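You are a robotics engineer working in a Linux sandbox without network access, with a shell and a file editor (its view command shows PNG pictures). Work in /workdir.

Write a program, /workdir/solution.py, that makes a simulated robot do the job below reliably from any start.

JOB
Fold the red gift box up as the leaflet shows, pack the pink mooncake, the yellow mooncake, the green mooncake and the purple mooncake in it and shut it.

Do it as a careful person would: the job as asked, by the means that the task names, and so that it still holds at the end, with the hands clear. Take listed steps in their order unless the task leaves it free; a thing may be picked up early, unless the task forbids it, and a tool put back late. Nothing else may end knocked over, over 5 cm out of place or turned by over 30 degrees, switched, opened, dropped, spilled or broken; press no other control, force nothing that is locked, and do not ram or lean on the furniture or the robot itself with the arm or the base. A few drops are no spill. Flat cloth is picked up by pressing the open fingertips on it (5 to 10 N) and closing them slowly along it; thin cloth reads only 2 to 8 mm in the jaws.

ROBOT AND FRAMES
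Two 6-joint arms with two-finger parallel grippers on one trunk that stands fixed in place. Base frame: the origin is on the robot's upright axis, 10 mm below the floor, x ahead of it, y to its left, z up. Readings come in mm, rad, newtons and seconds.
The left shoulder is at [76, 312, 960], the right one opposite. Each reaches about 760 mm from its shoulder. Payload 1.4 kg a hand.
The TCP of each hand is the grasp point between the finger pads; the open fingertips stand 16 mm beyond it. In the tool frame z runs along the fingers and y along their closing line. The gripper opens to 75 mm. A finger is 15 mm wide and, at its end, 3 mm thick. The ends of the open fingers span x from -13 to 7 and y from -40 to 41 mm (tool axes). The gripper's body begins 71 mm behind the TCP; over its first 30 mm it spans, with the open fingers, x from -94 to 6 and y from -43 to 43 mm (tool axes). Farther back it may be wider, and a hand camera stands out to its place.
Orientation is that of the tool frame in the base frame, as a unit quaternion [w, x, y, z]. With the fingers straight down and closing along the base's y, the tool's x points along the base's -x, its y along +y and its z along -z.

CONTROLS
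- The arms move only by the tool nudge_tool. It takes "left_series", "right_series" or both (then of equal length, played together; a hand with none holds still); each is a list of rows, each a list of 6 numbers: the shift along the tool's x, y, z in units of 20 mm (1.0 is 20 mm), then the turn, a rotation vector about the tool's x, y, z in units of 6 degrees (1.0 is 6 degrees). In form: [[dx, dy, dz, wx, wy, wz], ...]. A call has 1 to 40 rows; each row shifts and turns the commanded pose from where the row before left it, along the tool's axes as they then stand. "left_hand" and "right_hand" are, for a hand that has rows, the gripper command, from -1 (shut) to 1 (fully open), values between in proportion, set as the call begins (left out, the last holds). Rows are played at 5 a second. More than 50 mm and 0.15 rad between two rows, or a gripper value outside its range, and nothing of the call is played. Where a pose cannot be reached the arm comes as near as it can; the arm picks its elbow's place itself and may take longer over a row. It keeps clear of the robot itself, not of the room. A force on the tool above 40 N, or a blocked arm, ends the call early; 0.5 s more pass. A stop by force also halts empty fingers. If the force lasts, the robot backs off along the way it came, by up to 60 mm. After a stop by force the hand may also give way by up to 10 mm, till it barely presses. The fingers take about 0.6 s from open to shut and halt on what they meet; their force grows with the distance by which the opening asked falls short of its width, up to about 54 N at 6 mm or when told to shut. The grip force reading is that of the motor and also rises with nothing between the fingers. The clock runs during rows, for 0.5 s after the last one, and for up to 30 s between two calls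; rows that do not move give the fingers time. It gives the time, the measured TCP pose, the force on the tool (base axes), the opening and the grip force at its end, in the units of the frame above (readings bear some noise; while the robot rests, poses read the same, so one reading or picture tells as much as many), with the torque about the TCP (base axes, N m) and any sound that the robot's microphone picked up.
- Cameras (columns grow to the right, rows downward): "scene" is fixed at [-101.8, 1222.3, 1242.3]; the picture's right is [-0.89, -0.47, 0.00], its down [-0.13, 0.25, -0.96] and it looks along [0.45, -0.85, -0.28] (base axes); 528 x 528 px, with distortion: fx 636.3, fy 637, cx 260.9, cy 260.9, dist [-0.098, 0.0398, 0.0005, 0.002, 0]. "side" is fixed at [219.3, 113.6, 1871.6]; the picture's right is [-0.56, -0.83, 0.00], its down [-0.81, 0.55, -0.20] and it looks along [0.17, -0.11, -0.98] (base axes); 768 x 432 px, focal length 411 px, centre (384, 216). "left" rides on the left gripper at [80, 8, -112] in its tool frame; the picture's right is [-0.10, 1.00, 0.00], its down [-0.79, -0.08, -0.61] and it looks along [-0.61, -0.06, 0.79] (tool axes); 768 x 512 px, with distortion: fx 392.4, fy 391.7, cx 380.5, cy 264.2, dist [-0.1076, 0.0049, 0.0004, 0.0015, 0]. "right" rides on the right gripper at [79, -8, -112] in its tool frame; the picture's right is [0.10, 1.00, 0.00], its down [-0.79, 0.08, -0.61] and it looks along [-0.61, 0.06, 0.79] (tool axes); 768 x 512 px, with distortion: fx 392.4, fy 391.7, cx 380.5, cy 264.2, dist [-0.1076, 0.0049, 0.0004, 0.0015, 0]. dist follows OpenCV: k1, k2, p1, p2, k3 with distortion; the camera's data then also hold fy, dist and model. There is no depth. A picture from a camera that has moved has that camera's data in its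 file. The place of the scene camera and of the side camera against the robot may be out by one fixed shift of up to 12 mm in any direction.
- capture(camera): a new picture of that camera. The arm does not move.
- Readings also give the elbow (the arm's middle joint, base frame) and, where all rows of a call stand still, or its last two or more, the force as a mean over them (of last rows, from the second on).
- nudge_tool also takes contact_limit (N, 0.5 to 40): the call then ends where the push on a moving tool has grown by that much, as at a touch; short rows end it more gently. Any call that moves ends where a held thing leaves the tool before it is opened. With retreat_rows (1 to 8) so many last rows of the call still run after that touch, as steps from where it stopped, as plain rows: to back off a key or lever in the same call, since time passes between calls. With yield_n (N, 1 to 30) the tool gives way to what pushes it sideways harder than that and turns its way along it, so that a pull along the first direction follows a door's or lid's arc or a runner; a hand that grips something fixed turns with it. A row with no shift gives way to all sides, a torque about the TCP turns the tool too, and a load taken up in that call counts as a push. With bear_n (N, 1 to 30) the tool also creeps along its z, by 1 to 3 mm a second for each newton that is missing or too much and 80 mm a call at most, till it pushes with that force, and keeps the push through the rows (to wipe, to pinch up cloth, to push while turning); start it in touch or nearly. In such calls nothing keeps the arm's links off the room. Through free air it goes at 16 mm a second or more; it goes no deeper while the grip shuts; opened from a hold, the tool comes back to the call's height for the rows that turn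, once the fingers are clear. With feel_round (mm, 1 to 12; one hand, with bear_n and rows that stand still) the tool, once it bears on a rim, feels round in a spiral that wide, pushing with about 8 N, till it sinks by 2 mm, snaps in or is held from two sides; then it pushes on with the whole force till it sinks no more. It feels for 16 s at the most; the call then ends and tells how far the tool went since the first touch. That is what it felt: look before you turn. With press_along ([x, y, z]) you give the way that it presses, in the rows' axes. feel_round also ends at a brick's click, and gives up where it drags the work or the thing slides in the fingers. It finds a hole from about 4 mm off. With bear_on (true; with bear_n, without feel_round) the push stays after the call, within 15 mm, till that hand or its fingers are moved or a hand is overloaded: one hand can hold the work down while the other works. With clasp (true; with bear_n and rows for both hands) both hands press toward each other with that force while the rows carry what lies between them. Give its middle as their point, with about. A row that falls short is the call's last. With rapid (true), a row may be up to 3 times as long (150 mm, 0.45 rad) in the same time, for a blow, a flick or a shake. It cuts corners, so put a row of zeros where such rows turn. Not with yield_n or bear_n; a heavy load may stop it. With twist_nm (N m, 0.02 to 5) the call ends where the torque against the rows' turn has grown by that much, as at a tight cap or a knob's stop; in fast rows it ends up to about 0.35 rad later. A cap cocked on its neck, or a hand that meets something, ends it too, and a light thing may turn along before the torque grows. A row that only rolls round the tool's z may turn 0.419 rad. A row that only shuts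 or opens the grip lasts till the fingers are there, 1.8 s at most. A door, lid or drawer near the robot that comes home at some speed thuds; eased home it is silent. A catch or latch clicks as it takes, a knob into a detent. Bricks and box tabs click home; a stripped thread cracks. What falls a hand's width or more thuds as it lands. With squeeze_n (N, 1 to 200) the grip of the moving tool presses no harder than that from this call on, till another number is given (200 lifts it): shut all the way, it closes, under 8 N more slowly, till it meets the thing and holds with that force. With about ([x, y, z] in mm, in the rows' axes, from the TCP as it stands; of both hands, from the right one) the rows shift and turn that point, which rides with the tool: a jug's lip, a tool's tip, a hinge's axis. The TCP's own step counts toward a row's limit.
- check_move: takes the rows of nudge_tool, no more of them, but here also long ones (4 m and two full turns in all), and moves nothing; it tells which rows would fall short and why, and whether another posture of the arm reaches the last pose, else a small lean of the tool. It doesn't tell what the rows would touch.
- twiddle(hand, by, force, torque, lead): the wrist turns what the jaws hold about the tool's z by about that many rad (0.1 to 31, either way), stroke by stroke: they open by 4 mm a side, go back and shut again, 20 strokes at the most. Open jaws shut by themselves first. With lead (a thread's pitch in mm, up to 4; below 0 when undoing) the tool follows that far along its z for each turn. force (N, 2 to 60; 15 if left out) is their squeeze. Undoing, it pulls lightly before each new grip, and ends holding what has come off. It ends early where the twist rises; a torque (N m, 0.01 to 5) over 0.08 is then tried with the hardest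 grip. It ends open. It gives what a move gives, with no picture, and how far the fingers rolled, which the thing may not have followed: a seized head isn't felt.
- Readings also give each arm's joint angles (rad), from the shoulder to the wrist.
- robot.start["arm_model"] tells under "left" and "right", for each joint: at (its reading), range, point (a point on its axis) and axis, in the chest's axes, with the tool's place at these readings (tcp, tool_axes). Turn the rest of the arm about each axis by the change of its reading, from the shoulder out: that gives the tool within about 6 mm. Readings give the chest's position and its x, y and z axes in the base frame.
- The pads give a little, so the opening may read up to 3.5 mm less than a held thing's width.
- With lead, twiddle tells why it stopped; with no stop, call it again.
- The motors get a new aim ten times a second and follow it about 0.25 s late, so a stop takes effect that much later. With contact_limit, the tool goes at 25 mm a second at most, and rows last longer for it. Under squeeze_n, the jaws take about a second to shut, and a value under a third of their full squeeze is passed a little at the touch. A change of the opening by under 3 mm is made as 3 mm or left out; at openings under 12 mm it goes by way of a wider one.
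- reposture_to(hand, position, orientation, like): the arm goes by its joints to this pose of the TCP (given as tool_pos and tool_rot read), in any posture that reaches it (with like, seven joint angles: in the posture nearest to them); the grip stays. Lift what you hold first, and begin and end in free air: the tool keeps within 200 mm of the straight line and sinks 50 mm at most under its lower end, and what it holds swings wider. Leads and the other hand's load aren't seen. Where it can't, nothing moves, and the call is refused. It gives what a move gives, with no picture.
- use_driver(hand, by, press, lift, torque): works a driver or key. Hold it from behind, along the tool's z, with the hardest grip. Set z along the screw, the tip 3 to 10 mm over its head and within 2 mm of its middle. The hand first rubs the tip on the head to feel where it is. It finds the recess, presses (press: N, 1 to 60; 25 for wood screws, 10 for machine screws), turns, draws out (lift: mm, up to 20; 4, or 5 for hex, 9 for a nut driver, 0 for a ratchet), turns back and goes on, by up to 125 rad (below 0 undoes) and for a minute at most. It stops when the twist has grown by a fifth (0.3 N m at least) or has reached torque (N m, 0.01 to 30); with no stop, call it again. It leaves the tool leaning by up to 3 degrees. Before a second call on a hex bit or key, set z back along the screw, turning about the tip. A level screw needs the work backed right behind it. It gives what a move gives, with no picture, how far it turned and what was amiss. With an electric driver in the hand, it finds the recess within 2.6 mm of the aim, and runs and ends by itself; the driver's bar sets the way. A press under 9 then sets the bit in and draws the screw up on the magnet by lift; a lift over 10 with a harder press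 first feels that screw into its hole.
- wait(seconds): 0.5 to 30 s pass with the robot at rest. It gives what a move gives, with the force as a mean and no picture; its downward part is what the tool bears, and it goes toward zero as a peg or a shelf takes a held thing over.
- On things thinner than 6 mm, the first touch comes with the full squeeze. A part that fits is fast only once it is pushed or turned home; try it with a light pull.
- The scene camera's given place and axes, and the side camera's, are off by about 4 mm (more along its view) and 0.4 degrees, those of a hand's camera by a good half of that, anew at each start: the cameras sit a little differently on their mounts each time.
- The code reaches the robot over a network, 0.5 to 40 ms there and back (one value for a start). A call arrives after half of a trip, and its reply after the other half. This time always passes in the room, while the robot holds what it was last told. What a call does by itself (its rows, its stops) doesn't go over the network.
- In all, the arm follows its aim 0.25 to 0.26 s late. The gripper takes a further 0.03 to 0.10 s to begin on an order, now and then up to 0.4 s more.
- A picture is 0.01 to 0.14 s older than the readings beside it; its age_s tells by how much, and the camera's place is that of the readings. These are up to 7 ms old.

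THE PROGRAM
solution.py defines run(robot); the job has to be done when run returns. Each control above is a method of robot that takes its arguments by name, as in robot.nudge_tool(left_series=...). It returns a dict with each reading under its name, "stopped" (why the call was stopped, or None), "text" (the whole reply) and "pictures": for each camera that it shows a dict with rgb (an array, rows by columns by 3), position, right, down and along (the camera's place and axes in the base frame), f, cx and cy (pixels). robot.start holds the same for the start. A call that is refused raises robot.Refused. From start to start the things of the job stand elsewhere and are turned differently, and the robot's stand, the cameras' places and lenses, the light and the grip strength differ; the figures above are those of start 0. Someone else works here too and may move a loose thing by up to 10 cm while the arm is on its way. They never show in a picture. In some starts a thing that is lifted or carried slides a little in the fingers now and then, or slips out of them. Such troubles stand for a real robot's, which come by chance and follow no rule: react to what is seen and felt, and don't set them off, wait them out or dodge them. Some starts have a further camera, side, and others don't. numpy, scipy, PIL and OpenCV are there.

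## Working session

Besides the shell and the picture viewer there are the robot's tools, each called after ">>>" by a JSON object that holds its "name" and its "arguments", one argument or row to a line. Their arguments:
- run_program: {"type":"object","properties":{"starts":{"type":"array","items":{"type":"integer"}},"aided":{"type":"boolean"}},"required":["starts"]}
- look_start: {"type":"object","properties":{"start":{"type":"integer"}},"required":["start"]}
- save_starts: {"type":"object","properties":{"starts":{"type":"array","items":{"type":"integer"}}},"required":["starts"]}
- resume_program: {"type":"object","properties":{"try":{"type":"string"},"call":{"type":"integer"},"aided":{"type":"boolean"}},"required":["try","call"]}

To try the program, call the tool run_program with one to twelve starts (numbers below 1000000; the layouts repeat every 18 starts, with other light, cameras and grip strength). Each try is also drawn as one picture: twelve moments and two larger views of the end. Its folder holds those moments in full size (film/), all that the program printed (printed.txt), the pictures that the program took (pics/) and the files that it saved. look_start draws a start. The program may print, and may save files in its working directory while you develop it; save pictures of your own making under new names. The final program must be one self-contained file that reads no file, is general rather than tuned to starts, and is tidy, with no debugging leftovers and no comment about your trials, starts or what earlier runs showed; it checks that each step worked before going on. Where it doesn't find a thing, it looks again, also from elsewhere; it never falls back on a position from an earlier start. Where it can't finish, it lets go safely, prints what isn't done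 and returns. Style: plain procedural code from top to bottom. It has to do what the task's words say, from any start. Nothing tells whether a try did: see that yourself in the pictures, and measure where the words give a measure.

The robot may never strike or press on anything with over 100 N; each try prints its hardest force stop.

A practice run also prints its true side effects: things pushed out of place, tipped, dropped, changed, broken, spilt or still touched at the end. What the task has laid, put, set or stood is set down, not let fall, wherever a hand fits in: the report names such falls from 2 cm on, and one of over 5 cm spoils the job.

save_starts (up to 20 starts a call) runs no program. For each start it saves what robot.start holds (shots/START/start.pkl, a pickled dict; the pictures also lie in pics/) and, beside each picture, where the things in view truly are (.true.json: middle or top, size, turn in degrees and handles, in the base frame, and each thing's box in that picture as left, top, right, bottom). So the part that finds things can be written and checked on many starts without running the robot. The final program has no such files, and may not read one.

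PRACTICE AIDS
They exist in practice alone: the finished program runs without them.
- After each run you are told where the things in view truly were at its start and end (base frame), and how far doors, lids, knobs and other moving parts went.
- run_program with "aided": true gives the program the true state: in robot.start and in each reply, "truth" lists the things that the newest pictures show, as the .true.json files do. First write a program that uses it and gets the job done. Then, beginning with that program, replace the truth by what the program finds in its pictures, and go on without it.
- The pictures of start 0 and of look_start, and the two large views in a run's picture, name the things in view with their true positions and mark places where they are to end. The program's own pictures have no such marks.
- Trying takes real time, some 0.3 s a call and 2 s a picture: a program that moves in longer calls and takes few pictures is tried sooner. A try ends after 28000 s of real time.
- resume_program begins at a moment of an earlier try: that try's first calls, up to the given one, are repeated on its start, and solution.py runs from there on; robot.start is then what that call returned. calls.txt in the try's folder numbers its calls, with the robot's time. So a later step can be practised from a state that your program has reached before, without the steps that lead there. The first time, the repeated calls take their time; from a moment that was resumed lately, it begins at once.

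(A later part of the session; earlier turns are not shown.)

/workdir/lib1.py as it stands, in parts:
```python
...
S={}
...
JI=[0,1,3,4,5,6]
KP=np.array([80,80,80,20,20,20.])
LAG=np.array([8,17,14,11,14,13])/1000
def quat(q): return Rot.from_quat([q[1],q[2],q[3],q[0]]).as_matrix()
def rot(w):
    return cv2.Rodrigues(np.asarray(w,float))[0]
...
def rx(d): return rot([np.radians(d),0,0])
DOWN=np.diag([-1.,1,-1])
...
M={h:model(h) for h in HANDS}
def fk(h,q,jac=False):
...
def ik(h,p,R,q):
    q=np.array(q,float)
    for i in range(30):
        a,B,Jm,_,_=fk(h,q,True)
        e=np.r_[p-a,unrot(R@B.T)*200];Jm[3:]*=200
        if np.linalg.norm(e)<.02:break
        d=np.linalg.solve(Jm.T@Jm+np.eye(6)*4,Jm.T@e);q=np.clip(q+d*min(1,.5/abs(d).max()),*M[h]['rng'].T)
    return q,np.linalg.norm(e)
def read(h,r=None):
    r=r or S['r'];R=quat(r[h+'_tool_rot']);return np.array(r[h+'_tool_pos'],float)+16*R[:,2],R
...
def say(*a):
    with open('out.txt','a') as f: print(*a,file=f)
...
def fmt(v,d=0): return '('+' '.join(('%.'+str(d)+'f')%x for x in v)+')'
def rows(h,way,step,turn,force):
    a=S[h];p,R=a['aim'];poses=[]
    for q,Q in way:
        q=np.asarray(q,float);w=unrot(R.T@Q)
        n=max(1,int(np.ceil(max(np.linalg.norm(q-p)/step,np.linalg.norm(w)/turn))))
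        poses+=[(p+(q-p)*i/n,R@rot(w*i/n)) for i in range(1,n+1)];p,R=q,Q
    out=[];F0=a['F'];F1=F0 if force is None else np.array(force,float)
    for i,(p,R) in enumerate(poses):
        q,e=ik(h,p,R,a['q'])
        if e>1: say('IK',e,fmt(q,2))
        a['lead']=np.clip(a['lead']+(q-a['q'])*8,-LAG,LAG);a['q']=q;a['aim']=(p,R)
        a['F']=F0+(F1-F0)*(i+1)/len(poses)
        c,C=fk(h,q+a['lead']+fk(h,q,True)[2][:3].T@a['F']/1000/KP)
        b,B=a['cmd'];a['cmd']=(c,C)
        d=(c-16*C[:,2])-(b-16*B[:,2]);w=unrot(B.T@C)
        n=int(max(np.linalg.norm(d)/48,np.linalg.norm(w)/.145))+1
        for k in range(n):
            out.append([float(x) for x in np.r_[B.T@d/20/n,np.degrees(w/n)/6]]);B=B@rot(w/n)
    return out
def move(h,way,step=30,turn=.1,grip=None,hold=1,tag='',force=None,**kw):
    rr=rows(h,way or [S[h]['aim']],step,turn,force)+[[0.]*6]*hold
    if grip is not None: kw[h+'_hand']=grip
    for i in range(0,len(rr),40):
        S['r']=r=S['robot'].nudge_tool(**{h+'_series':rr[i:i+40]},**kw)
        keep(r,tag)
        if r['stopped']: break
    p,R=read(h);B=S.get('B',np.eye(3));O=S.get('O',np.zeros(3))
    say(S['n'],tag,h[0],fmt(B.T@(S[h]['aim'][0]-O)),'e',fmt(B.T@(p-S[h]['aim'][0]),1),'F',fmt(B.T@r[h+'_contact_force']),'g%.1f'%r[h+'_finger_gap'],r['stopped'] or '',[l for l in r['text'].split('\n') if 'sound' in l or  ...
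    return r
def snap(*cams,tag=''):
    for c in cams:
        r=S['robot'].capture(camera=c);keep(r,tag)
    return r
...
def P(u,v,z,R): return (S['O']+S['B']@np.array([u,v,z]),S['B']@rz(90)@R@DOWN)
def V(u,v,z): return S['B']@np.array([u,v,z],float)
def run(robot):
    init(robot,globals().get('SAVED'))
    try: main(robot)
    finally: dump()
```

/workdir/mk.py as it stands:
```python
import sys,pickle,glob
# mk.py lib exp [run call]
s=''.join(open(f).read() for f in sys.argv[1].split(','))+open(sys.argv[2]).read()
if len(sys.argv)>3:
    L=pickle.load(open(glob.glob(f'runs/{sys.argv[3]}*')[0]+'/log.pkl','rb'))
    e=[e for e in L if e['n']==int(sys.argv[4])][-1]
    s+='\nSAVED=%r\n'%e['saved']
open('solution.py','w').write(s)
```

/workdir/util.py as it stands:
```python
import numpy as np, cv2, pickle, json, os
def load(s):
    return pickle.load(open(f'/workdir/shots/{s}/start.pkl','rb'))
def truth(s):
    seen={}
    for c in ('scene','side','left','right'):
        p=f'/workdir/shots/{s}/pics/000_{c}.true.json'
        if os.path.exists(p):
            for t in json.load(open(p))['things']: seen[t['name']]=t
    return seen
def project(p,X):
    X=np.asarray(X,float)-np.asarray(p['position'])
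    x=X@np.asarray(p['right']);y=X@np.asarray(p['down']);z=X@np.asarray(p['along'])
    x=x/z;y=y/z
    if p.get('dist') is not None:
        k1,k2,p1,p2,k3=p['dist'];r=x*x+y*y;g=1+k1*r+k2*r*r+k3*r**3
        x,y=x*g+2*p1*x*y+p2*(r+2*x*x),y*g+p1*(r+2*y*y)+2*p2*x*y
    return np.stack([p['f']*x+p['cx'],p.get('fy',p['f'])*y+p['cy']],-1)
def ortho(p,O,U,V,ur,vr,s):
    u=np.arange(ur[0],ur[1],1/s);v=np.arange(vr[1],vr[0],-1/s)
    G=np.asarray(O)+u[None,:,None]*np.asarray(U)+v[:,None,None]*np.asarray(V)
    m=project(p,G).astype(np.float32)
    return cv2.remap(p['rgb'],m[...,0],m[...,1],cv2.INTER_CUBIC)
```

>>> {"name": "resume_program", "arguments": {
  "try": "004_start2",
  "call": 5,
  "aided": true
}}

```text
start 2: the program ran to its end; ended at 68 s after 33 calls; force stops 1, the hardest at 50 N; side effects: giftbox is still touched; picture: runs/009_start2/film.png
truly, at the start (base frame, mm): red gift box middle [308.0, 19.0, 747.0], turned -83.0 degrees; pink mooncake middle [507.0, -232.0, 758.0], turned -104.0 degrees; red gift box inside top [312.0, 19.0, 749.0], turned -83.0 degrees; yellow mooncake middle [612.0, -121.0, 758.0], turned -147.0 degrees; green mooncake middle [393.0, 332.0, 758.0], turned -173.0 degrees; purple mooncake middle [520.0, 343.0, 758.0], turned 131.0 degrees; red gift box right wall top middle [326.0, -130.0, 747.0], turned to 0.0 degrees (shut 90.0, open 0.0); red gift box right outer wall middle [322.0, -98.0, 747.0], turned to 0.0 degrees (shut 90.0, open 0.0); red gift box right inner wall middle [330.0, -161.0, 747.0], turned to 0.0 degrees (shut 90.0, open 0.0); red gift box left inner wall middle [285.0, 199.0, 747.0], turned to 0.0 degrees (shut 90.0, open 0.0); red gift box left wall top middle [289.0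, 168.0, 747.0], turned to 0.0 degrees (shut 90.0, open 0.0); red gift box right front ear middle [231.0, -105.0, 747.0], turned to -0.0 degrees (shut 90.0, open 0.0); red gift box left back ear middle [385.0, 143.0, 747.0], turned to 0.0 degrees (shut 90.0, open 0.0); red gift box left outer wall middle [293.0, 136.0, 747.0], turned to 0.0 degrees (shut 90.0, open 0.0); red gift box right back ear middle [413.0, -82.0, 747.0], turned to 0.0 degrees (shut 90.0, open 0.0); red gift box front wall middle [216.0, 7.0, 747.0], turned to 0.0 degrees (shut 90.0, open 0.0)
truly, at the end (base frame, mm): red gift box middle [317.0, 3.0, 747.0], turned -87.0 degrees; pink mooncake middle [507.0, -232.0, 758.0], turned -104.0 degrees; red gift box inside top [321.0, 4.0, 749.0], turned -87.0 degrees; yellow mooncake middle [612.0, -121.0, 758.0], turned -147.0 degrees; green mooncake middle [393.0, 332.0, 758.0], turned -173.0 degrees; purple mooncake middle [520.0, 343.0, 758.0], turned 131.0 degrees; red gift box left outer wall middle [311.0, 121.0, 747.0], turned to 0.0 degrees (shut 90.0, open 0.0); red gift box back wall middle [410.0, 8.0, 747.0], turned to -0.0 degrees (shut 90.0, open 0.0); red gift box left wall top middle [310.0, 153.0, 747.0], turned to 0.0 degrees (shut 90.0, open 0.0); red gift box left front ear middle [220.0, 112.0, 747.0], turned to 0.0 degrees (shut 90.0, open 0.0); red gift box left back ear middle [403.0, 121.0, 747.0], turned to 0.1 degrees (shut 90.0, open 0.0); red gift box left inner wall middle [308.0, 185.0, 747.0], turned to 0.0 degrees (shut 90.0, open 0.0); red gift box front wall middle [224.0, -1.0, 747.0], turned to 0.0 degrees (shut 90.0, open 0.0); red gift box lid middle [501.0, 12.0, 747.0], turned to 0.0 degrees (shut 90.0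, open 0.0); red gift box left lid wing middle [498.0, 110.0, 747.0], turned to 0.1 degrees (shut 90.0, open 0.0); red gift box right back ear middle [414.0, -106.0, 749.0], turned to 3.1 degrees (shut 90.0, open 0.0)
truly, parts that move: red gift box right wall top turns from 90 (shut) to 0 (open) degrees: 0 at the start, 0 to 0 on the way, -0 at the end; red gift box right outer wall turns from 90 (shut) to 0 (open) degrees: 0 at the start, 0 to 0 on the way, -0 at the end; red gift box right inner wall turns from 90 (shut) to 0 (open) degrees: 0 at the start, 0 to 0 on the way, -0 at the end; red gift box left inner wall turns from 90 (shut) to 0 (open) degrees: 0 at the start, 0 to 0 on the way, 0 at the end; red gift box left wall top turns from 90 (shut) to 0 (open) degrees: 0 at the start, 0 to 0 on the way, 0 at the end; red gift box right front ear turns from 90 (shut) to 0 (open) degrees: -0 at the start, -0 to -0 on the way, -0 at the end; red gift box left back ear turns from 90 (shut) to 0 (open) degrees: 0 at the start, 0 to 0.1 on the way, 0.1 at the end; red gift box left outer wall turns from 90 (shut) to 0 (open) degrees: 0 at the start, 0 to 0 on the way, 0 at the end
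```

```bash
cd /workdir; ./o | sed 's/B308,19,747 y-83 t0//'
```

```text
runs/009_start2
6  r (125 85 23) e (0.5 -3.2 -1.6) F (-0 0 2) g43.6   
7  r (125 85 2) e (-0.6 1.0 5.7) F (1 -0 4) g43.6   
8  r (105 85 5) e (9.5 0.3 2.0) F (4 -3 3) g43.6   
9  r (115 85 8) e (-0.6 0.5 1.0) F (4 3 1) g43.8   
10  r (111 85 28) e (0.2 0.6 -4.3) F (6 0 -2) g44.0    RBE=13.8
11  r (105 85 52) e (-6.4 -3.9 -3.8) F (-1 2 0) g43.6    RBE=3.2
12  r (89 85 49) e (1.5 -4.8 -3.2) F (-0 -1 1) g43.6    RBE=3.2
13  r (80 85 50) e (-1.5 -3.2 -4.4) F (0 -0 -2) g43.6    RBE=3.2
14  r (93 85 48) e (1.5 1.2 -0.6) F (-1 0 0) g74.6    RBE=3.2
15  r (93 85 48) e (1.1 1.1 -0.8) F (-0 1 1) g43.6    RBE=3.2
16  r (55 85 45) e (-2.7 -0.7 1.1) F (1 -3 1) g43.6    RBE=3.2
17  r (67 85 50) e (2.7 -1.0 -5.4) F (-1 4 -1) g74.6    RBE=3.2
18  r (67 85 50) e (2.4 -1.4 -5.3) F (-1 3 0) g43.6    RBE=3.2
IK 40.261726763597146 (0.76 1.44 0.23 1.54 1.85 0.67)
19  r (41 85 35) e (-21.8 25.4 -10.4) F (2 -3 0) g43.6    RBE=3.2
IK 258.5430841304867 (0.73 2.06 0.03 1.54 1.78 0.63)
IK 263.62700846113523 (0.70 2.06 0.03 1.54 1.72 0.59)
IK 268.0537995136582 (0.67 2.06 0.03 1.54 1.65 0.55)
20  r (51 85 43) e (-28.2 21.7 -36.4) F (1 1 8) g74.4 stopped in row 6 (right hand): the force on the tool passed its limit at 50 N (the readings are from after the stop); the commanded pose is now the measured one   L=0.3 LBE=0.1 RBE=3.2 RLW=0.1
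IK 268.0289474067794 (0.67 2.06 0.03 1.54 1.65 0.55)
21  r (51 85 43) e (-32.4 20.9 -33.1) F (-2 3 3) g44.2   B308,18,747 y-83 t0 L=0.3 LBE=0.1 RBE=3.2 RLW=0.1
IK 282.23748379761264 (0.66 2.06 0.03 1.54 1.62 0.53)
IK 296.44854869234945 (0.64 2.06 0.03 1.54 1.60 0.52)
IK 310.6503252751889 (0.63 2.06 0.03 1.54 1.57 0.51)
22  r (55 85 90) e (-34.7 21.8 -81.6) F (-2 5 4) g44.2   B308,18,747 y-83 t0 L=0.3 LBE=0.1 RBE=3.2 RLW=0.1
IK 306.5767553407797 (0.56 2.06 0.03 1.54 1.52 0.43)
IK 302.27546800521264 (0.48 2.06 0.03 1.54 1.46 0.35)
IK 297.56485800172635 (0.40 2.06 0.03 1.54 1.39 0.27)
IK 292.2392689037962 (0.31 2.06 0.03 1.54 1.32 0.18)
IK 286.2000926770876 (0.21 2.06 0.03 1.54 1.25 0.09)
IK 267.9723484293742 (0.20 2.06 0.03 1.54 1.23 0.08)
IK 252.6784186637035 (0.21 2.06 0.03 1.54 1.22 0.08)
IK 239.60186458415785 (0.21 2.06 0.03 1.54 1.22 0.09)
IK 228.9039484854921 (0.22 2.06 0.03 1.54 1.22 0.09)
23  r (192 -0 23) e (-81.9 135.6 -9.7) F (0 3 -1) g44.4   B326,-6,747 y-88 t0 LBE=0.1 RBE=3.1
IK 225.93912775784344 (0.22 2.06 0.03 1.54 1.22 0.10)
IK 222.9596587954417 (0.22 2.06 0.03 1.54 1.22 0.10)
IK 219.98083286671948 (0.22 2.06 0.03 1.54 1.22 0.10)
IK 217.01257502977145 (0.22 2.06 0.03 1.54 1.22 0.10)
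IK 214.05890023658264 (0.22 2.06 0.03 1.54 1.22 0.10)
IK 211.12151129516414 (0.22 2.06 0.03 1.54 1.22 0.10)
24  r (192 -0 2) e (-82.9 135.1 11.1) F (-1 1 -0) g44.4   B326,-6,747 y-88 t0 LBE=0.1 RBE=3.1
IK 213.3589545465979 (0.22 2.06 0.03 1.54 1.22 0.10)
IK 215.62517802664442 (0.22 2.06 0.03 1.54 1.22 0.10)
IK 217.90809181506395 (0.23 2.06 0.03 1.54 1.22 0.11)
IK 217.89935281299344 (0.23 2.06 0.03 1.54 1.22 0.11)
IK 217.93323910866835 (0.24 2.06 0.03 1.54 1.22 0.12)
IK 217.98647556242747 (0.25 2.06 0.03 1.54 1.22 0.13)
IK 218.04782404017882 (0.26 2.06 0.03 1.54 1.22 0.14)
IK 218.11363996953764 (0.27 2.06 0.03 1.54 1.22 0.15)
25  r (174 -0 10) e (-86.8 126.5 4.8) F (0 -1 0) g44.4   B324,-3,747 y-88 t0 LBE=0.1 RBE=3.1
IK 218.2971619113426 (0.28 2.06 0.03 1.54 1.22 0.16)
IK 218.4816548509135 (0.29 2.06 0.03 1.54 1.22 0.17)
IK 218.6685809150669 (0.29 2.06 0.03 1.54 1.22 0.18)
IK 218.85879981524596 (0.30 2.06 0.03 1.54 1.22 0.19)
IK 219.05277436225072 (0.31 2.06 0.03 1.54 1.22 0.20)
IK 219.2508257999662 (0.32 2.06 0.03 1.54 1.23 0.21)
IK 219.45323326918458 (0.33 2.06 0.03 1.54 1.23 0.21)
IK 219.6602644731846 (0.34 2.06 0.03 1.54 1.23 0.22)
IK 219.87218413166994 (0.34 2.06 0.03 1.54 1.23 0.23)
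IK 220.08925608115814 (0.35 2.06 0.03 1.54 1.23 0.24)
IK 220.31174366560396 (0.36 2.06 0.03 1.54 1.23 0.25)
IK 220.53990968318033 (0.37 2.06 0.03 1.54 1.23 0.26)
IK 220.77401622156276 (0.38 2.06 0.03 1.54 1.23 0.27)
IK 221.01432446724897 (0.39 2.06 0.03 1.54 1.23 0.28)
IK 221.26109451073583 (0.39 2.06 0.03 1.54 1.23 0.28)
IK 221.51458515312143 (0.40 2.06 0.03 1.54 1.23 0.29)
IK 221.77505371557604 (0.41 2.06 0.03 1.54 1.23 0.30)
IK 222.04275585209933 (0.42 2.06 0.03 1.54 1.23 0.31)
IK 222.31794536571087 (0.43 2.06 0.03 1.54 1.23 0.32)
IK 222.6008740281653 (0.44 2.06 0.03 1.54 1.24 0.33)
IK 222.8917914032607 (0.44 2.06 0.03 1.54 1.24 0.34)
IK 223.1909446738212 (0.45 2.06 0.03 1.54 1.24 0.34)
IK 223.49857847242322 (0.46 2.06 0.03 1.54 1.24 0.35)
IK 223.81493471594783 (0.47 2.06 0.03 1.54 1.24 0.36)
IK 224.14025244403638 (0.47 2.06 0.03 1.54 1.24 0.37)
IK 224.47476766154514 (0.48 2.06 0.03 1.54 1.24 0.38)
IK 224.818713185076 (0.49 2.06 0.03 1.54 1.24 0.39)
IK 225.17231849368434 (0.50 2.06 0.03 1.54 1.24 0.39)
IK 225.53580958385638 (0.51 2.06 0.03 1.54 1.24 0.40)
IK 225.90940882885414 (0.51 2.06 0.03 1.54 1.25 0.41)
IK 226.05719202703412 (0.52 2.06 0.03 1.54 1.25 0.41)
IK 228.4669413106035 (0.52 2.06 0.03 1.54 1.25 0.41)
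IK 230.86148138667448 (0.52 2.06 0.03 1.54 1.25 0.41)
IK 233.26034143796232 (0.52 2.06 0.03 1.54 1.25 0.41)
IK 235.66778560975553 (0.52 2.06 0.03 1.54 1.25 0.41)
IK 238.0844435565509 (0.52 2.06 0.03 1.54 1.25 0.41)
IK 240.5101976483141 (0.52 2.06 0.03 1.54 1.25 0.41)
26  r (86 0 31) e (-105.6 99.7 3.4) F (3 -5 1) g44.4   B324,-3,747 y-88 t0 LBE=0.1 LLW=0.1 RBE=3.1
IK 244.19429053460615 (0.51 2.06 0.03 1.54 1.22 0.41)
IK 247.35196019018176 (0.50 2.06 0.03 1.54 1.19 0.40)
IK 250.21193958365416 (0.48 2.06 0.03 1.54 1.16 0.39)
IK 252.8777292174634 (0.47 2.06 0.03 1.54 1.12 0.38)
IK 255.2661049821274 (0.46 2.06 0.03 1.54 1.09 0.37)
IK 257.5045142302659 (0.45 2.06 0.03 1.54 1.05 0.36)
IK 260.07410988139236 (0.43 2.06 0.03 1.54 1.01 0.36)
IK 262.3293980330556 (0.42 2.06 0.03 1.54 0.97 0.35)
IK 264.166537645702 (0.41 2.06 0.03 1.54 0.92 0.34)
IK 265.8736438021133 (0.40 2.06 0.03 1.54 0.88 0.34)
27  r (73 0 80) e (-90.6 100.8 -33.9) F (-1 2 0) g44.4   B324,-3,747 y-88 t0 LBE=0.1 LLW=0.1 RBE=3.1
IK 265.2113476452702 (0.40 2.06 0.03 1.54 0.85 0.35)
IK 265.389355861802 (0.41 2.06 0.03 1.54 0.84 0.37)
IK 265.8610666417961 (0.42 2.06 0.03 1.54 0.82 0.39)
28  r (56 0 82) e (-81.1 95.9 -30.6) F (0 3 -1) g44.4   B324,-3,747 y-88 t0 LBE=0.1 LLW=0.1 RBE=3.1
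IK 275.7256742267392 (0.45 2.06 0.03 1.54 0.89 0.43)
IK 286.65230036929887 (0.50 2.06 0.03 1.54 0.98 0.47)
IK 295.8263787858559 (0.56 2.06 0.03 1.54 1.07 0.51)
IK 304.27634079700823 (0.61 2.06 0.03 1.54 1.16 0.55)
IK 311.8203069063204 (0.67 2.06 0.03 1.54 1.25 0.59)
30  r (18 0 105) e (-58.7 81.9 -82.6) F (6 -2 3) g44.2   B320,0,747 y-87 t0 LBE=0.1 LLW=0.1 RBE=3.1
IK 308.553863040553 (0.64 2.06 0.03 1.54 1.21 0.55)
IK 301.83982394749097 (0.59 2.06 0.03 1.54 1.13 0.51)
31  r (34 -0 97) e (-64.8 78.9 -81.1) F (-1 5 2) g75.0   B318,2,747 y-87 t0 LBE=0.1 LLW=0.1 RBE=3.1
IK 299.59888406437864 (0.58 2.06 0.03 1.54 1.11 0.50)
32  r (34 -0 97) e (-70.1 75.6 -78.2) F (-1 3 0) g44.0   B318,2,747 y-87 t0 LBE=0.1 LLW=0.1 RBE=3.1
IK 304.07221787260363 (0.62 2.06 0.03 1.54 1.17 0.54)
IK 309.9295093163351 (0.67 2.06 0.03 1.54 1.25 0.59)
IK 315.1888481693026 (0.72 2.06 0.03 1.54 1.33 0.63)
IK 319.52334357603803 (0.77 2.06 0.03 1.54 1.41 0.67)
IK 322.99319564314817 (0.82 2.06 0.03 1.54 1.49 0.71)
IK 322.9413886676047 (0.86 2.06 0.03 1.54 1.56 0.75)
IK 322.36321125138124 (0.90 2.06 0.03 1.54 1.63 0.79)
IK 321.4998870442997 (0.94 2.06 0.03 1.54 1.69 0.83)
33  r (-36 -0 107) e (-5.9 79.4 -89.7) F (4 -2 1) g43.8   B318,2,747 y-87 t0 LBE=0.1 LLW=0.1 RBE=3.1
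IK 323.02612202920403 (0.91 2.06 0.03 1.54 1.64 0.79)
IK 324.3595372056857 (0.87 2.06 0.03 1.54 1.58 0.75)
34  r (-18 0 109) e (-15.5 74.6 -93.9) F (3 -4 2) g74.8   B317,3,747 y-87 t0 LBE=0.1 LLW=0.1 RBE=3.1
IK 324.0658774981953 (0.87 2.06 0.03 1.54 1.57 0.74)
35  r (-18 0 109) e (-18.5 75.4 -96.6) F (0 1 1) g43.8   B317,3,747 y-87 t0 LBE=0.1 LLW=0.1 RBE=3.1
IK 342.5480493454429 (0.85 2.06 0.03 1.54 1.53 0.72)
IK 360.61233197090934 (0.83 2.06 0.03 1.54 1.49 0.70)
IK 378.31882323894826 (0.80 2.06 0.03 1.54 1.45 0.68)
36  r (-8 -0 167) e (-25.3 75.6 -149.1) F (0 -1 -0) g43.8   B317,3,747 y-87 t0 LBE=0.1 LLW=0.1 RBE=3.1
IK 377.7425663526399 (0.80 2.06 0.03 1.54 1.44 0.68)
37  r (-8 -0 167) e (-25.9 75.2 -148.6) F (-1 -0 0) g43.8   B317,3,747 y-87 t0 LBE=0.1 LLW=0.1 RBE=3.1
```

```bash
cd /workdir; python3 - <<'E'
s=open('lib1.py').read()
a=s.index('def ik(');b=s.index('def read(')
s=s[:a]+'''def ik(h,p,R,q=None):
    s=1 if h=='left' else -1
    W=p+R@[-44,0,-182.3]-[60,300*s,960]
    az=np.arctan2(W[1],W[0]);A=rot([0,0,-az])@R@DOWN
    th=np.arctan2(A[0,2],A[2,2]);ph=-np.arcsin(np.clip(A[1,2],-1,1));ps=np.arctan2(A[1,0],A[1,1])
    x=np.hypot(W[0],W[1])-20+74*np.sin(th);z=W[2]+74*np.cos(th)
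    d=np.hypot(x,z);l=np.hypot(245,60)
    bend=np.arccos(np.clip((d*d-264**2-l*l)/(2*264*l),-1,1))
    q2=np.arctan2(x,z)-np.arctan2(l*np.sin(bend),264+l*np.cos(bend));q3=bend+np.arctan2(60,245)
    q=np.array([-s*az,q2,q3,np.pi+th-q2-q3,np.pi/2+s*ph,s*ps])
    lo,hi=M[h]['rng'].T
    return q,-min((q-lo).min(),(hi-q).min(),(510-d)/100)
'''+s[b:]
s=s.replace("if e>1: say('IK',e,fmt(q,2))","if e>0: raise Exception('IK %s %.2f %s'%(h,e,fmt(q,2)))")
s=s.replace("        if r['stopped']: break","        if r['stopped']: raise Exception(r['stopped'])")
open('lib1.py','w').write(s)
E
cat > dry.py <<'E'
import sys,os,pickle,glob,numpy as np
sys.path.insert(0,'/workdir')
import solution as s
from util import *
from scipy.spatial.transform import Rotation as Rot
class R:
    def __init__(o):
        o.start=load(int(sys.argv[1]));o.start['truth']=list(truth(int(sys.argv[1])).values());o.t=0;o.n=0
    def nudge_tool(o,**k):
        r=dict(o.start);o.t+=.5+.2*len(k.get('left_series',k.get('right_series')))
        for h in s.HANDS:
            p,Q=s.S[h]['aim'];p=np.array(p);p[2]=max(p[2],r['truth'][0]['foot_top_z'][0]);r[h+'_tool_pos']=p-16*Q[:,2];r[h+'_tool_rot']=np.roll(Rot.from_matrix(Q).as_quat(),1)
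        return r
    def capture(o,camera): o.n+=1;return o.start
os.makedirs('/tmp/dry',exist_ok=True);os.chdir('/tmp/dry');r=R();s.run(r);print('dry ok',r.t,'s',r.n,'pics')
E
cat > exp/e5.py <<'E'
def main(robot):
    h='right';off=np.array([0,2.,0]);G=-1
    def Q(u,v,z,t):
        p,R=P(u,v,z,rx(t));return p-R@off,R
    def at():
        p,R=read(h);return S['B'].T@(p+R@off-S['O'])
    def rad(a,F): return V(-F*np.cos(np.radians(a)),0,-F*np.sin(np.radians(a)))
    v=85;t=5
    move(h,[Q(155,v,30,t),Q(146,v,15,t)],grip=G)
    move(h,[Q(146,v,-6,t)],step=4)
    z=at()[2]
    move(h,[Q(143,v,z-2,t),Q(126,v,z-2,t)],step=3)
    u,_,z=at()
    move(h,[Q(u,v,z,t)]*2,force=V(-9,0,0))
    arc=lambda a,r,t:Q(u-59+r*np.cos(np.radians(a)),v,z+r*np.sin(np.radians(a)),t)
    move(h,[arc(5,59,t),arc(20,59,t)],step=4,force=rad(20,9))
    for a in (30,40,50): move(h,[arc(a,59,t+a-20)],step=5,force=rad(a,9))
    move(h,[arc(55,40,35)],step=5,force=(0,0,0))
    for a in (70,90,110,130):
        move(h,[arc(a,42,20)],step=12)
        move(h,[arc(a-40,42,30)],step=12)
    move(h,[arc(80,90,20)],step=20)
    move(h,[Q(213,v,80,t),Q(213,0,15,t)]);v=0
    move(h,[Q(213,v,-6,t)],step=4)
    z=at()[2]
    move(h,[Q(210,v,z-2,t),Q(195,v,z-2,t)],step=3)
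    u,_,z=at();u+=59-122
    move(h,[arc(0,122,t)]*2,force=V(-9,0,0))
    move(h,[arc(8,122,t)],step=4)
    for a in (14,20,26,32): move(h,[arc(a,122-a*.1,t+a*1.5-12)],step=6,force=rad(a,9))
    move(h,[arc(40,105,45)],step=8,force=(0,0,0))
    for a in (60,80,100):
        move(h,[arc(a,100,max(15,80-a))],step=15)
        move(h,[arc(a-25,100,max(15,105-a))],step=15)
    snap('scene')
    move(h,[arc(60,160,20)],step=20)
    move(h,[],hold=10)
E
python3 mk.py lib1.py exp/e5.py 004 5; python3 dry.py 2
```

```text
dry ok 56.599999999999994 s 1 pics
```

>>> {"name": "resume_program", "arguments": {
  "try": "004_start2",
  "call": 5,
  "aided": true
}}

```text
start 2: the program ran to its end; ended at 66 s after 37 calls; force stops 0; side effects: giftbox is still touched; picture: runs/010_start2/film.png
truly, at the start (base frame, mm): red gift box middle [308.0, 19.0, 747.0], turned -83.0 degrees; pink mooncake middle [507.0, -232.0, 758.0], turned -104.0 degrees; red gift box inside top [312.0, 19.0, 749.0], turned -83.0 degrees; yellow mooncake middle [612.0, -121.0, 758.0], turned -147.0 degrees; green mooncake middle [393.0, 332.0, 758.0], turned -173.0 degrees; purple mooncake middle [520.0, 343.0, 758.0], turned 131.0 degrees; red gift box right wall top middle [326.0, -130.0, 747.0], turned to 0.0 degrees (shut 90.0, open 0.0); red gift box right outer wall middle [322.0, -98.0, 747.0], turned to 0.0 degrees (shut 90.0, open 0.0); red gift box right inner wall middle [330.0, -161.0, 747.0], turned to 0.0 degrees (shut 90.0, open 0.0); red gift box left inner wall middle [285.0, 199.0, 747.0], turned to 0.0 degrees (shut 90.0, open 0.0); red gift box left wall top middle [289.0, 168.0, 747.0], turned to 0.0 degrees (shut 90.0, open 0.0); red gift box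 right front ear middle [231.0, -105.0, 747.0], turned to -0.0 degrees (shut 90.0, open 0.0); red gift box left back ear middle [385.0, 143.0, 747.0], turned to 0.0 degrees (shut 90.0, open 0.0); red gift box left outer wall middle [293.0, 136.0, 747.0], turned to 0.0 degrees (shut 90.0, open 0.0); red gift box right back ear middle [413.0, -82.0, 747.0], turned to 0.0 degrees (shut 90.0, open 0.0); red gift box front wall middle [216.0, 7.0, 747.0], turned to 0.0 degrees (shut 90.0, open 0.0)
truly, at the end (base frame, mm): red gift box middle [308.0, 19.0, 747.0], turned -83.0 degrees; pink mooncake middle [507.0, -232.0, 758.0], turned -104.0 degrees; red gift box inside top [312.0, 19.0, 749.0], turned -83.0 degrees; yellow mooncake middle [612.0, -121.0, 758.0], turned -147.0 degrees; green mooncake middle [393.0, 332.0, 758.0], turned -173.0 degrees; purple mooncake middle [520.0, 343.0, 758.0], turned 131.0 degrees; red gift box left outer wall middle [293.0, 135.0, 747.0], turned to 0.0 degrees (shut 90.0, open 0.0); red gift box left wall top middle [289.0, 167.0, 747.0], turned to -0.0 degrees (shut 90.0, open 0.0); red gift box left back ear middle [384.0, 143.0, 747.0], turned to 0.0 degrees (shut 90.0, open 0.0); red gift box left front ear middle [202.0, 120.0, 747.0], turned to 0.0 degrees (shut 90.0, open 0.0); red gift box back wall middle [400.0, 31.0, 747.0], turned to 0.0 degrees (shut 90.0, open 0.0); red gift box front wall middle [216.0, 7.0, 747.0], turned to 0.0 degrees (shut 90.0, open 0.0); red gift box left inner wall middle [284.0, 199.0, 747.0], turned to -0.0 degrees (shut 90.0, open 0.0); red gift box right inner wall middle [331.0, -161.0, 747.0], turned to 0.0 degrees (shut 90.0, open 0.0); red gift box right wall top middle [327.0,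 -130.0, 747.0], turned to -0.2 degrees (shut 90.0, open 0.0); red gift box right outer wall middle [323.0, -98.0, 747.0], turned to 0.1 degrees (shut 90.0, open 0.0)
truly, parts that move: red gift box right wall top turns from 90 (shut) to 0 (open) degrees: 0 at the start, -0.2 to 5.9 on the way, -0.2 at the end; red gift box right outer wall turns from 90 (shut) to 0 (open) degrees: 0 at the start, 0 to 6.3 on the way, 0.1 at the end; red gift box right inner wall turns from 90 (shut) to 0 (open) degrees: 0 at the start, 0 to 5.4 on the way, 0 at the end; red gift box left inner wall turns from 90 (shut) to 0 (open) degrees: 0 at the start, 0 to 0 on the way, -0 at the end; red gift box left wall top turns from 90 (shut) to 0 (open) degrees: 0 at the start, 0 to 0 on the way, -0 at the end; red gift box right front ear turns from 90 (shut) to 0 (open) degrees: -0 at the start, -0 to -0 on the way, 0 at the end; red gift box left back ear turns from 90 (shut) to 0 (open) degrees: 0 at the start, 0 to 0 on the way, 0 at the end; red gift box left outer wall turns from 90 (shut) to 0 (open) degrees: 0 at the start, 0 to 0 on the way, 0 at the end
```

```bash
cd /workdir; ./o | sed 's/B308,19,747 y-83 t0//' | head -60
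```

```text
runs/010_start2
6  r (148 85 15) e (-1.8 3.4 -1.0) F (0 -3 2) g0.0   
7  r (148 85 -6) e (-0.8 0.8 5.6) F (1 -0 4) g0.0   
8  r (128 85 -3) e (9.2 0.4 2.6) F (3 -2 2) g0.0   
9  r (137 85 -0) e (-0.7 1.5 1.4) F (4 3 0) g0.0   
10  r (134 85 20) e (1.4 1.4 -10.5) F (7 0 -2) g0.0    RBE=7.5
11  r (129 85 29) e (6.1 1.3 -14.6) F (4 5 -0) g0.0    RBE=13.3
12  r (123 85 37) e (11.7 0.7 -20.5) F (4 5 0) g0.0    RBE=16.5
13  r (116 85 44) e (17.2 -0.9 -23.7) F (6 2 2) g0.0    RBE=22.1
14  r (101 85 32) e (2.8 -3.5 -4.3) F (0 -2 1) g0.0    RBE=5
15  r (92 85 39) e (-1.2 -2.3 -4.1) F (1 -2 0) g0.0    RBE=5
16  r (114 85 20) e (2.0 1.3 0.4) F (0 0 2) g0.0    RBE=5
17  r (78 85 41) e (-0.0 -4.7 -6.2) F (1 -1 -0) g0.0    RBE=5
18  r (105 85 31) e (2.0 -0.5 -3.3) F (-0 0 0) g0.0    RBE=5
19  r (64 85 39) e (-1.5 -0.8 0.9) F (1 -3 0) g0.0    RBE=5
20  r (92 85 39) e (2.8 -0.5 -4.9) F (-1 3 -2) g0.0    RBE=5
21  r (51 85 32) e (-1.7 -0.7 2.4) F (2 -3 0) g0.0    RBE=5
22  r (78 85 41) e (2.5 0.0 -4.4) F (-0 2 -1) g0.0    RBE=5
23  r (94 85 88) e (-1.5 0.2 -2.0) F (-0 -0 -1) g0.0    RBE=5
24  r (215 0 15) e (1.6 -3.8 -1.9) F (-0 3 -1) g0.0   
25  r (215 0 -6) e (0.6 0.3 4.7) F (0 1 5) g0.0   
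26  r (197 -0 -3) e (9.9 -0.6 2.8) F (3 -2 3) g0.0   
27  r (207 -0 -1) e (-2.1 0.0 0.9) F (2 2 -0) g0.0   
28  r (206 -0 16) e (-2.6 0.3 -1.1) F (5 0 -2) g0.0    RIW=2.7 ROW=4.2 RWT=3
29  r (202 -0 28) e (0.2 -0.8 -4.0) F (5 3 -0) g0.0    RIW=5.4 ROW=6.3 RWT=5.9
30  r (198 -0 40) e (-12.9 -4.3 -1.4) F (-0 1 -1) g0.0    ROW=0.1 RWT=-0.2
31  r (192 -0 51) e (-14.1 -5.4 -0.9) F (-1 -1 1) g0.0    ROW=0.1 RWT=-0.2
32  r (185 0 61) e (-10.8 -6.7 -3.8) F (-1 -3 1) g0.0    ROW=0.1 RWT=-0.2
33  r (165 0 65) e (0.5 -1.1 -3.2) F (0 0 1) g0.0    ROW=0.1 RWT=-0.2
34  r (135 0 85) e (0.0 -1.6 -1.6) F (0 -0 -1) g0.0    ROW=0.1 RWT=-0.2
35  r (166 -0 55) e (2.6 0.3 -1.6) F (-1 -2 1) g0.0    ROW=0.1 RWT=-0.2
36  r (102 -0 97) e (-0.6 0.3 0.6) F (1 -2 -0) g0.0    ROW=0.1 RWT=-0.2
37  r (142 -0 80) e (2.5 -0.9 -3.8) F (0 0 0) g0.0    ROW=0.1 RWT=-0.2
38  r (67 0 97) e (0.1 -1.8 0.5) F (2 -2 0) g0.0    ROW=0.1 RWT=-0.2
39  r (111 0 95) e (0.8 0.5 -1.8) F (-1 3 -1) g0.0    ROW=0.1 RWT=-0.2
41  r (165 0 137) e (0.5 0.4 -1.0) F (-1 0 -2) g0.0    ROW=0.1 RWT=-0.2
42  r (165 0 137) e (0.0 0.6 0.7) F (-0 1 -1) g0.0    ROW=0.1 RWT=-0.2
```

```bash
cd /workdir; cat > t.py <<'E'
from lib1 import *
import glob
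X=[];Y=[];D=[];Q=[]
for run in ('004','005','006','007','008','010'):
 L=pickle.load(open(f'runs/{run}_start2/log.pkl','rb'))
 h='right';lq=None
 for e in L:
    if h+'_tool_pos' not in e: continue
    sv=pickle.loads(e['saved'])
    q=np.array(e[h+'_joint angles'])[JI];p,R,Jm,Pp,A=fk(h,q,True);Jm=np.vstack([np.cross(A,p-16*R[:,2]-Pp).T/1000,A.T])
    qc,_=ik(h,*sv[h]['cmd'])
    if lq is not None and _<0: X.append(qc-q);Y.append(-Jm.T@np.r_[e[h+'_contact_force'],e[h+'_wrist_torque']]);D.append(q-lq);Q.append(q)
    lq=q
X=np.array(X);Y=np.array(Y);D=np.array(D);Q=np.array(Q)
im=np.full((900,1800,3),255,np.uint8)
for j in range(6):
    ox=300+600*(j%3);oy=225+450*(j//3);sy=50 if j<3 else 150
    for k in range(-3,4): cv2.line(im,(ox+k*80,oy-220),(ox+k*80,oy+220),(200,200,200) if k else (0,0,0));cv2.line(im,(ox-290,oy+k*sy//(1 if j<3 else 2)),(ox+290,oy+k*sy//(1 if j<3 else 2)),(200,200,200) if k else (0,0,0))
    for x,y,d in zip(X[:,j],Y[:,j],D[:,j]): cv2.circle(im,(int(ox+x*4000),int(oy-y*sy)),2,(0,0,255) if d>.003 else (255,0,0) if d<-.003 else (0,160,0),-1)
cv2.imwrite('v/a.png',im)
E
python3 t.py
```

```text
(no output)
```

View /workdir/v/a.png

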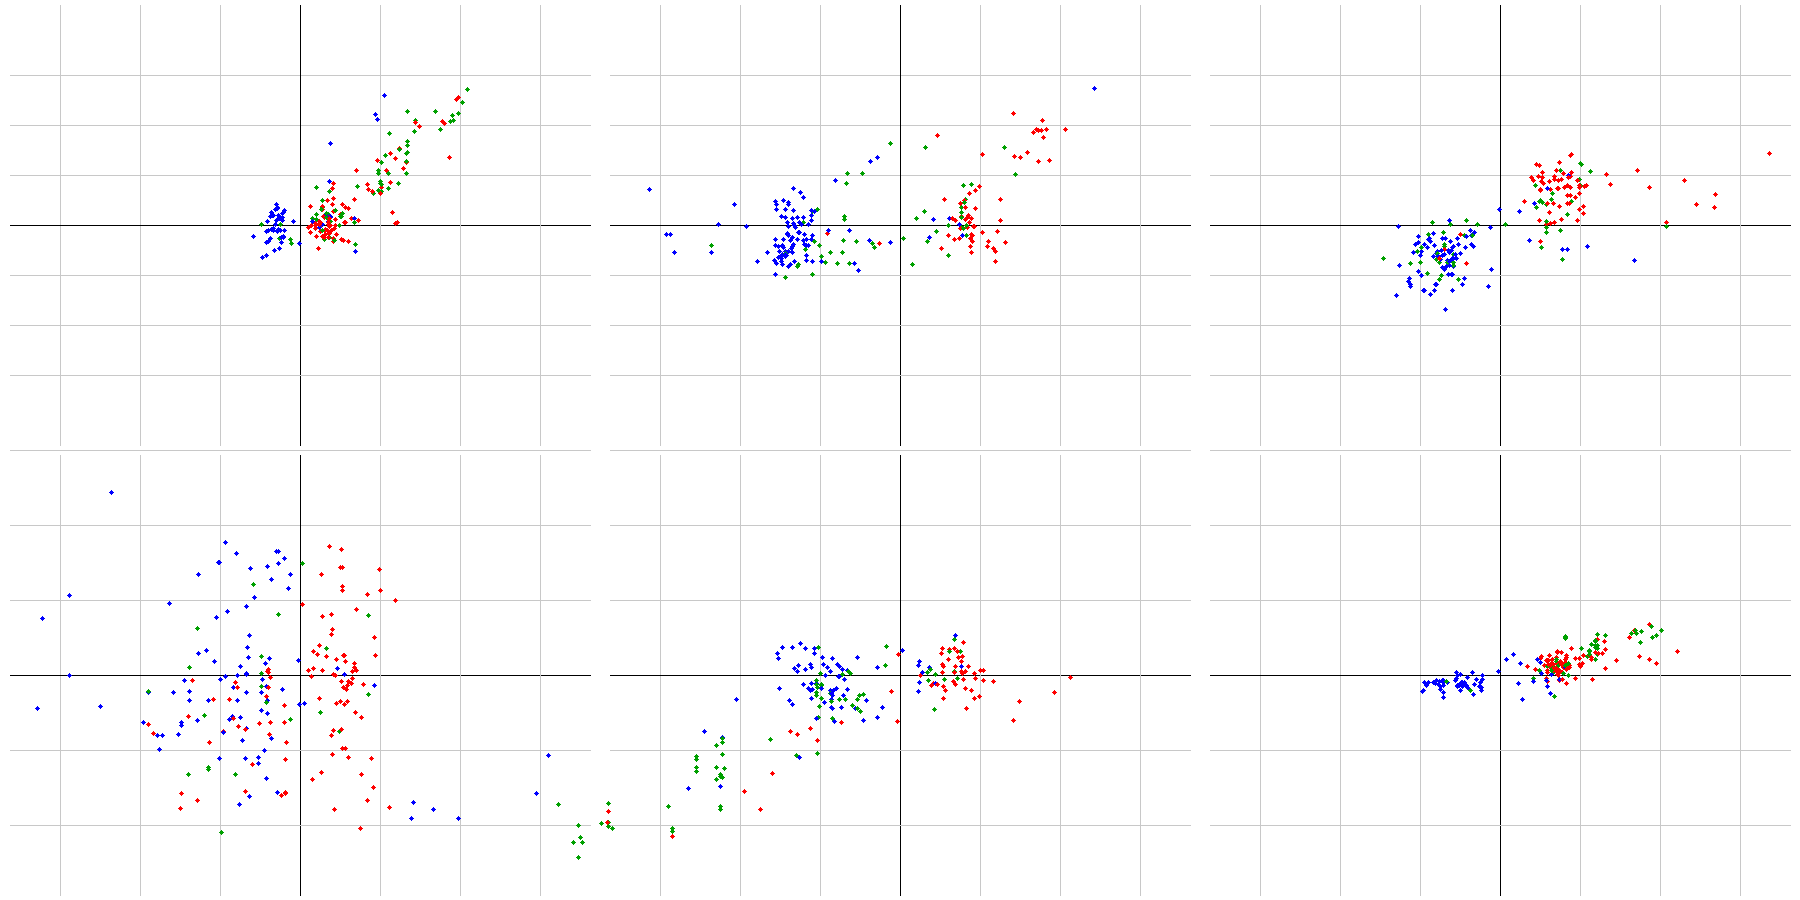

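```bash
cd /workdir; sed -n '1,12p' runs/010_start2/calls.txt | tr '\n' ';'; tail -4 runs/010_start2/calls.txt; python3 - <<'E'
s=open('lib1.py').read()
s=s.replace("KP=np.array([80,80,80,20,20,20.])","KP=np.array([80,80,80,40,15,15.])").replace("LAG=np.array([8,17,14,11,14,13])/1000","LAG=np.array([7,20,14,10,16,13])/1000;SAG=np.array([0,-4,0,0,0,0])/1000").replace("q+a['lead']+","q+SAG+a['lead']+")
open('lib1.py','w').write(s)
E
cat > exp/e5.py <<'E'
def main(robot):
    h='right';off=np.array([0,2.,0]);G=-1
    def Q(u,v,z,t):
        p,R=P(u,v,z,rx(t));return p-R@off,R
    def at():
        p,R=read(h);return S['B'].T@(p+R@off-S['O'])
    v=85;t=12;u=137;z=-1
    move(h,[Q(146,v,25,t)],grip=G)
    move(h,[Q(146,v,-4,t),Q(110,v,-3,t)],step=4)
    move(h,[Q(110,v,12,t)],step=4)
    move(h,[Q(108,v,25,t+10)],step=4)
    arc=lambda a,r,t:Q(u-59+r*np.cos(np.radians(a)),v,z+r*np.sin(np.radians(a)),t)
    for a in (70,90,110,130):
        move(h,[arc(a,42,22)],step=12)
        move(h,[arc(a-50,42,30)],step=12)
    move(h,[arc(80,90,20)],step=20)
    move(h,[Q(213,v,80,t),Q(213,0,15,t)]);v=0;t=5
    move(h,[Q(213,v,-4,t),Q(180,v,-3,t)],step=4)
    move(h,[Q(180,v,9,t)],step=3)
    move(h,[Q(180,v,6,t),Q(213,v,4,t)],step=6);t=12
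    move(h,[Q(213,v,-4,t),Q(180,v,-3,t)],step=4)
    move(h,[Q(178,v,15,t)],step=4)
    move(h,[Q(172,v,35,t+15)],step=6)
    move(h,[Q(165,v,60,45)],step=6)
    u=206+59-122
    for a in (60,80,100):
        move(h,[arc(a,100,max(15,80-a))],step=15)
        move(h,[arc(a-30,100,max(15,110-a))],step=15)
    snap('scene')
    move(h,[arc(60,160,20)],step=20)
    move(h,[],hold=10)
E
python3 mk.py lib1.py exp/e5.py 010 14; python3 dry.py 2
```

```text
1 2.8 s nudge_tool;2 5.3 s nudge_tool;3 6.6 s nudge_tool;4 7.7 s nudge_tool;5 9.0 s nudge_tool;6 10.9 s nudge_tool;7 12.8 s nudge_tool;8 15.1 s nudge_tool;9 16.2 s nudge_tool;10 18.1 s nudge_tool;11 19.4 s nudge_tool;12 20.8 s nudge_tool;39 61.9 s nudge_tool
40 61.9 s capture
41 63.4 s nudge_tool
42 66.1 s nudge_tool
dry ok 53.90000000000001 s 1 pics
```

>>> {"name": "resume_program", "arguments": {
  "try": "010_start2",
  "call": 14,
  "aided": true
}}

```text
start 2: the program ran to its end; ended at 78 s after 30 calls; force stops 0; side effects: giftbox is still touched; picture: runs/011_start2/film.png
truly, at the start (base frame, mm): red gift box middle [308.0, 19.0, 747.0], turned -83.0 degrees; pink mooncake middle [507.0, -232.0, 758.0], turned -104.0 degrees; red gift box inside top [312.0, 19.0, 749.0], turned -83.0 degrees; yellow mooncake middle [612.0, -121.0, 758.0], turned -147.0 degrees; green mooncake middle [393.0, 332.0, 758.0], turned -173.0 degrees; purple mooncake middle [520.0, 343.0, 758.0], turned 131.0 degrees; red gift box right wall top middle [326.0, -130.0, 747.0], turned to 0.0 degrees (shut 90.0, open 0.0); red gift box right outer wall middle [322.0, -98.0, 747.0], turned to 0.0 degrees (shut 90.0, open 0.0); red gift box right inner wall middle [330.0, -161.0, 747.0], turned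 to 0.0 degrees (shut 90.0, open 0.0); red gift box left inner wall middle [285.0, 199.0, 747.0], turned to 0.0 degrees (shut 90.0, open 0.0); red gift box left wall top middle [289.0, 168.0, 747.0], turned to 0.0 degrees (shut 90.0, open 0.0); red gift box right front ear middle [231.0, -105.0, 747.0], turned to -0.0 degrees (shut 90.0, open 0.0); red gift box left back ear middle [385.0, 143.0, 747.0], turned to 0.0 degrees (shut 90.0, open 0.0); red gift box left outer wall middle [293.0, 136.0, 747.0], turned to 0.0 degrees (shut 90.0, open 0.0); red gift box right back ear middle [413.0, -82.0, 747.0], turned to 0.0 degrees (shut 90.0, open 0.0); red gift box front wall middle [216.0, 7.0, 747.0], turned to 0.0 degrees (shut 90.0, open 0.0)
truly, at the end (base frame, mm): red gift box middle [308.0, 19.0, 747.0], turned -83.0 degrees; pink mooncake middle [507.0, -232.0, 758.0], turned -104.0 degrees; red gift box inside top [312.0, 19.0, 749.0], turned -83.0 degrees; yellow mooncake middle [612.0, -121.0, 758.0], turned -147.0 degrees; green mooncake middle [393.0, 332.0, 758.0], turned -173.0 degrees; purple mooncake middle [520.0, 343.0, 758.0], turned 131.0 degrees; red gift box left outer wall middle [292.0, 135.0, 747.0], turned to 0.0 degrees (shut 90.0, open 0.0); red gift box right inner wall middle [327.0, -133.0, 814.0], turned to 1.3 degrees (shut 90.0, open 0.0); red gift box left wall top middle [288.0, 167.0, 747.0], turned to -0.0 degrees (shut 90.0, open 0.0); red gift box left back ear middle [384.0, 143.0, 747.0], turned to 0.0 degrees (shut 90.0, open 0.0); red gift box left front ear middle [202.0, 120.0, 747.0], turned to 0.0 degrees (shut 90.0, open 0.0); red gift box back wall middle [400.0, 31.0, 747.0], turned to 0.0 degrees (shut 90.0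, open 0.0); red gift box front wall middle [216.0, 7.0, 747.0], turned to 0.0 degrees (shut 90.0, open 0.0); red gift box right wall top middle [325.0, -114.0, 789.0], turned to 7.9 degrees (shut 90.0, open 0.0); red gift box left inner wall middle [284.0, 199.0, 747.0], turned to -0.0 degrees (shut 90.0, open 0.0); red gift box right outer wall middle [322.0, -90.0, 767.0], turned to 42.2 degrees (shut 90.0, open 0.0)
truly, parts that move: red gift box right wall top turns from 90 (shut) to 0 (open) degrees: 0 at the start, 0 to 22.7 on the way, 7.9 at the end; red gift box right outer wall turns from 90 (shut) to 0 (open) degrees: 0 at the start, 0 to 89.6 on the way, 42.2 at the end; red gift box right inner wall turns from 90 (shut) to 0 (open) degrees: 0 at the start, 0 to 13.2 on the way, 1.3 at the end; red gift box left inner wall turns from 90 (shut) to 0 (open) degrees: 0 at the start, 0 to 0 on the way, -0 at the end; red gift box left wall top turns from 90 (shut) to 0 (open) degrees: 0 at the start, 0 to 0 on the way, -0 at the end; red gift box right front ear turns from 90 (shut) to 0 (open) degrees: -0 at the start, -0 to -0 on the way, -0 at the end; red gift box left back ear turns from 90 (shut) to 0 (open) degrees: 0 at the start, 0 to 0 on the way, 0 at the end; red gift box left outer wall turns from 90 (shut) to 0 (open) degrees: 0 at the start, 0 to 0 on the way, 0 at the end
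```

```bash
cd /workdir; ./o | sed 's/B308,19,747 y-83 t0//' | head -60
```

```text
runs/011_start2
15  r (148 85 25) e (-0.1 -0.1 -1.4) F (0 -1 1) g0.0    RBE=5
16  r (112 85 -3) e (23.6 1.7 3.5) F (6 -3 3) g0.0    RBE=4.8
17  r (112 85 12) e (23.6 2.4 -5.3) F (4 1 -1) g0.0    RBE=9
18  r (110 85 24) e (23.1 2.0 -6.6) F (4 3 -0) g0.0    RBE=21.7
19  r (94 85 38) e (23.3 2.0 1.4) F (5 -0 1) g0.0    RBE=47.1
20  r (119 85 12) e (5.5 -0.4 0.2) F (1 1 2) g0.0    RBE=33.7
21  r (80 85 40) e (5.2 -0.2 -4.3) F (1 -0 -2) g0.0    RBE=79.1
22  r (112 85 25) e (2.7 1.3 2.0) F (-0 -1 0) g0.0    RBE=49.5
23  r (65 85 38) e (4.1 0.3 0.4) F (2 -4 0) g0.0    RBE=103
24  r (101 85 34) e (2.9 -0.5 -2.3) F (-1 3 -1) g0.0    RBE=60.9
25  r (53 85 30) e (4.7 -0.2 1.0) F (3 -4 1) g0.0    RBE=124
26  r (87 85 39) e (2.3 -0.4 -3.0) F (-0 3 -1) g0.0    RBE=77.3
27  r (96 85 87) e (0.3 1.2 -0.1) F (0 -1 -2) g0.0    RBE=62.1
28  r (215 -0 15) e (1.3 -1.9 0.0) F (0 2 -1) g0.0   
29  r (182 0 -3) e (21.6 0.0 2.6) F (5 -2 3) g0.0   
30  r (182 0 9) e (21.7 0.4 -2.5) F (5 0 -1) g0.0    RIW=1.2 ROW=1.4 RWT=1.3
31  r (215 0 4) e (2.6 0.8 -1.2) F (-1 2 -1) g0.0    RIW=1.2 ROW=0.6 RWT=1.2
32  r (182 -0 -3) e (21.7 3.2 2.2) F (8 -2 8) g0.0    RIW=1.2 ROW=0.5 RWT=1.2
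33  r (180 -0 15) e (23.4 3.2 -4.1) F (6 1 -1) g0.0    RIW=2.7 ROW=3.7 RWT=3
34  r (174 0 34) e (26.1 2.2 -8.1) F (6 3 0) g0.0    RIW=8.5 ROW=6.2 RWT=8.9
35  r (166 -0 59) e (9.0 0.7 -4.1) F (1 -2 2) g0.0    RIW=13.2 ROW=17.7 RWT=22.7
36  r (136 0 85) e (3.1 3.9 1.4) F (2 -0 -1) g0.0    RIW=9.5 ROW=47.2 RWT=18.5
37  r (172 0 47) e (2.2 -1.2 -2.6) F (-1 -2 1) g0.0    RIW=2.7 ROW=27.9 RWT=9.8
38  r (103 0 97) e (2.7 1.5 -0.5) F (2 -2 -1) g0.0    RIW=5.3 ROW=69.4 RWT=13.6
39  r (150 -0 75) e (2.5 -1.1 -1.3) F (0 -1 2) g0.0    RIW=3.2 ROW=46.3 RWT=10.4
40  r (69 0 97) e (4.3 -0.0 -0.9) F (3 -2 0) g0.0    RIW=4.6 ROW=89.6 RWT=12.6
41  r (120 0 92) e (1.8 0.9 -0.9) F (-1 2 -0) g0.0    RIW=3.1 ROW=65.1 RWT=10.6
43  r (166 0 137) e (0.4 0.7 -0.1) F (-0 -0 -1) g0.0    RIW=1.3 ROW=42.2 RWT=7.9
44  r (166 0 137) e (0.5 -0.2 0.6) F (-1 0 -1) g0.0    RIW=1.3 ROW=42.2 RWT=7.9
```

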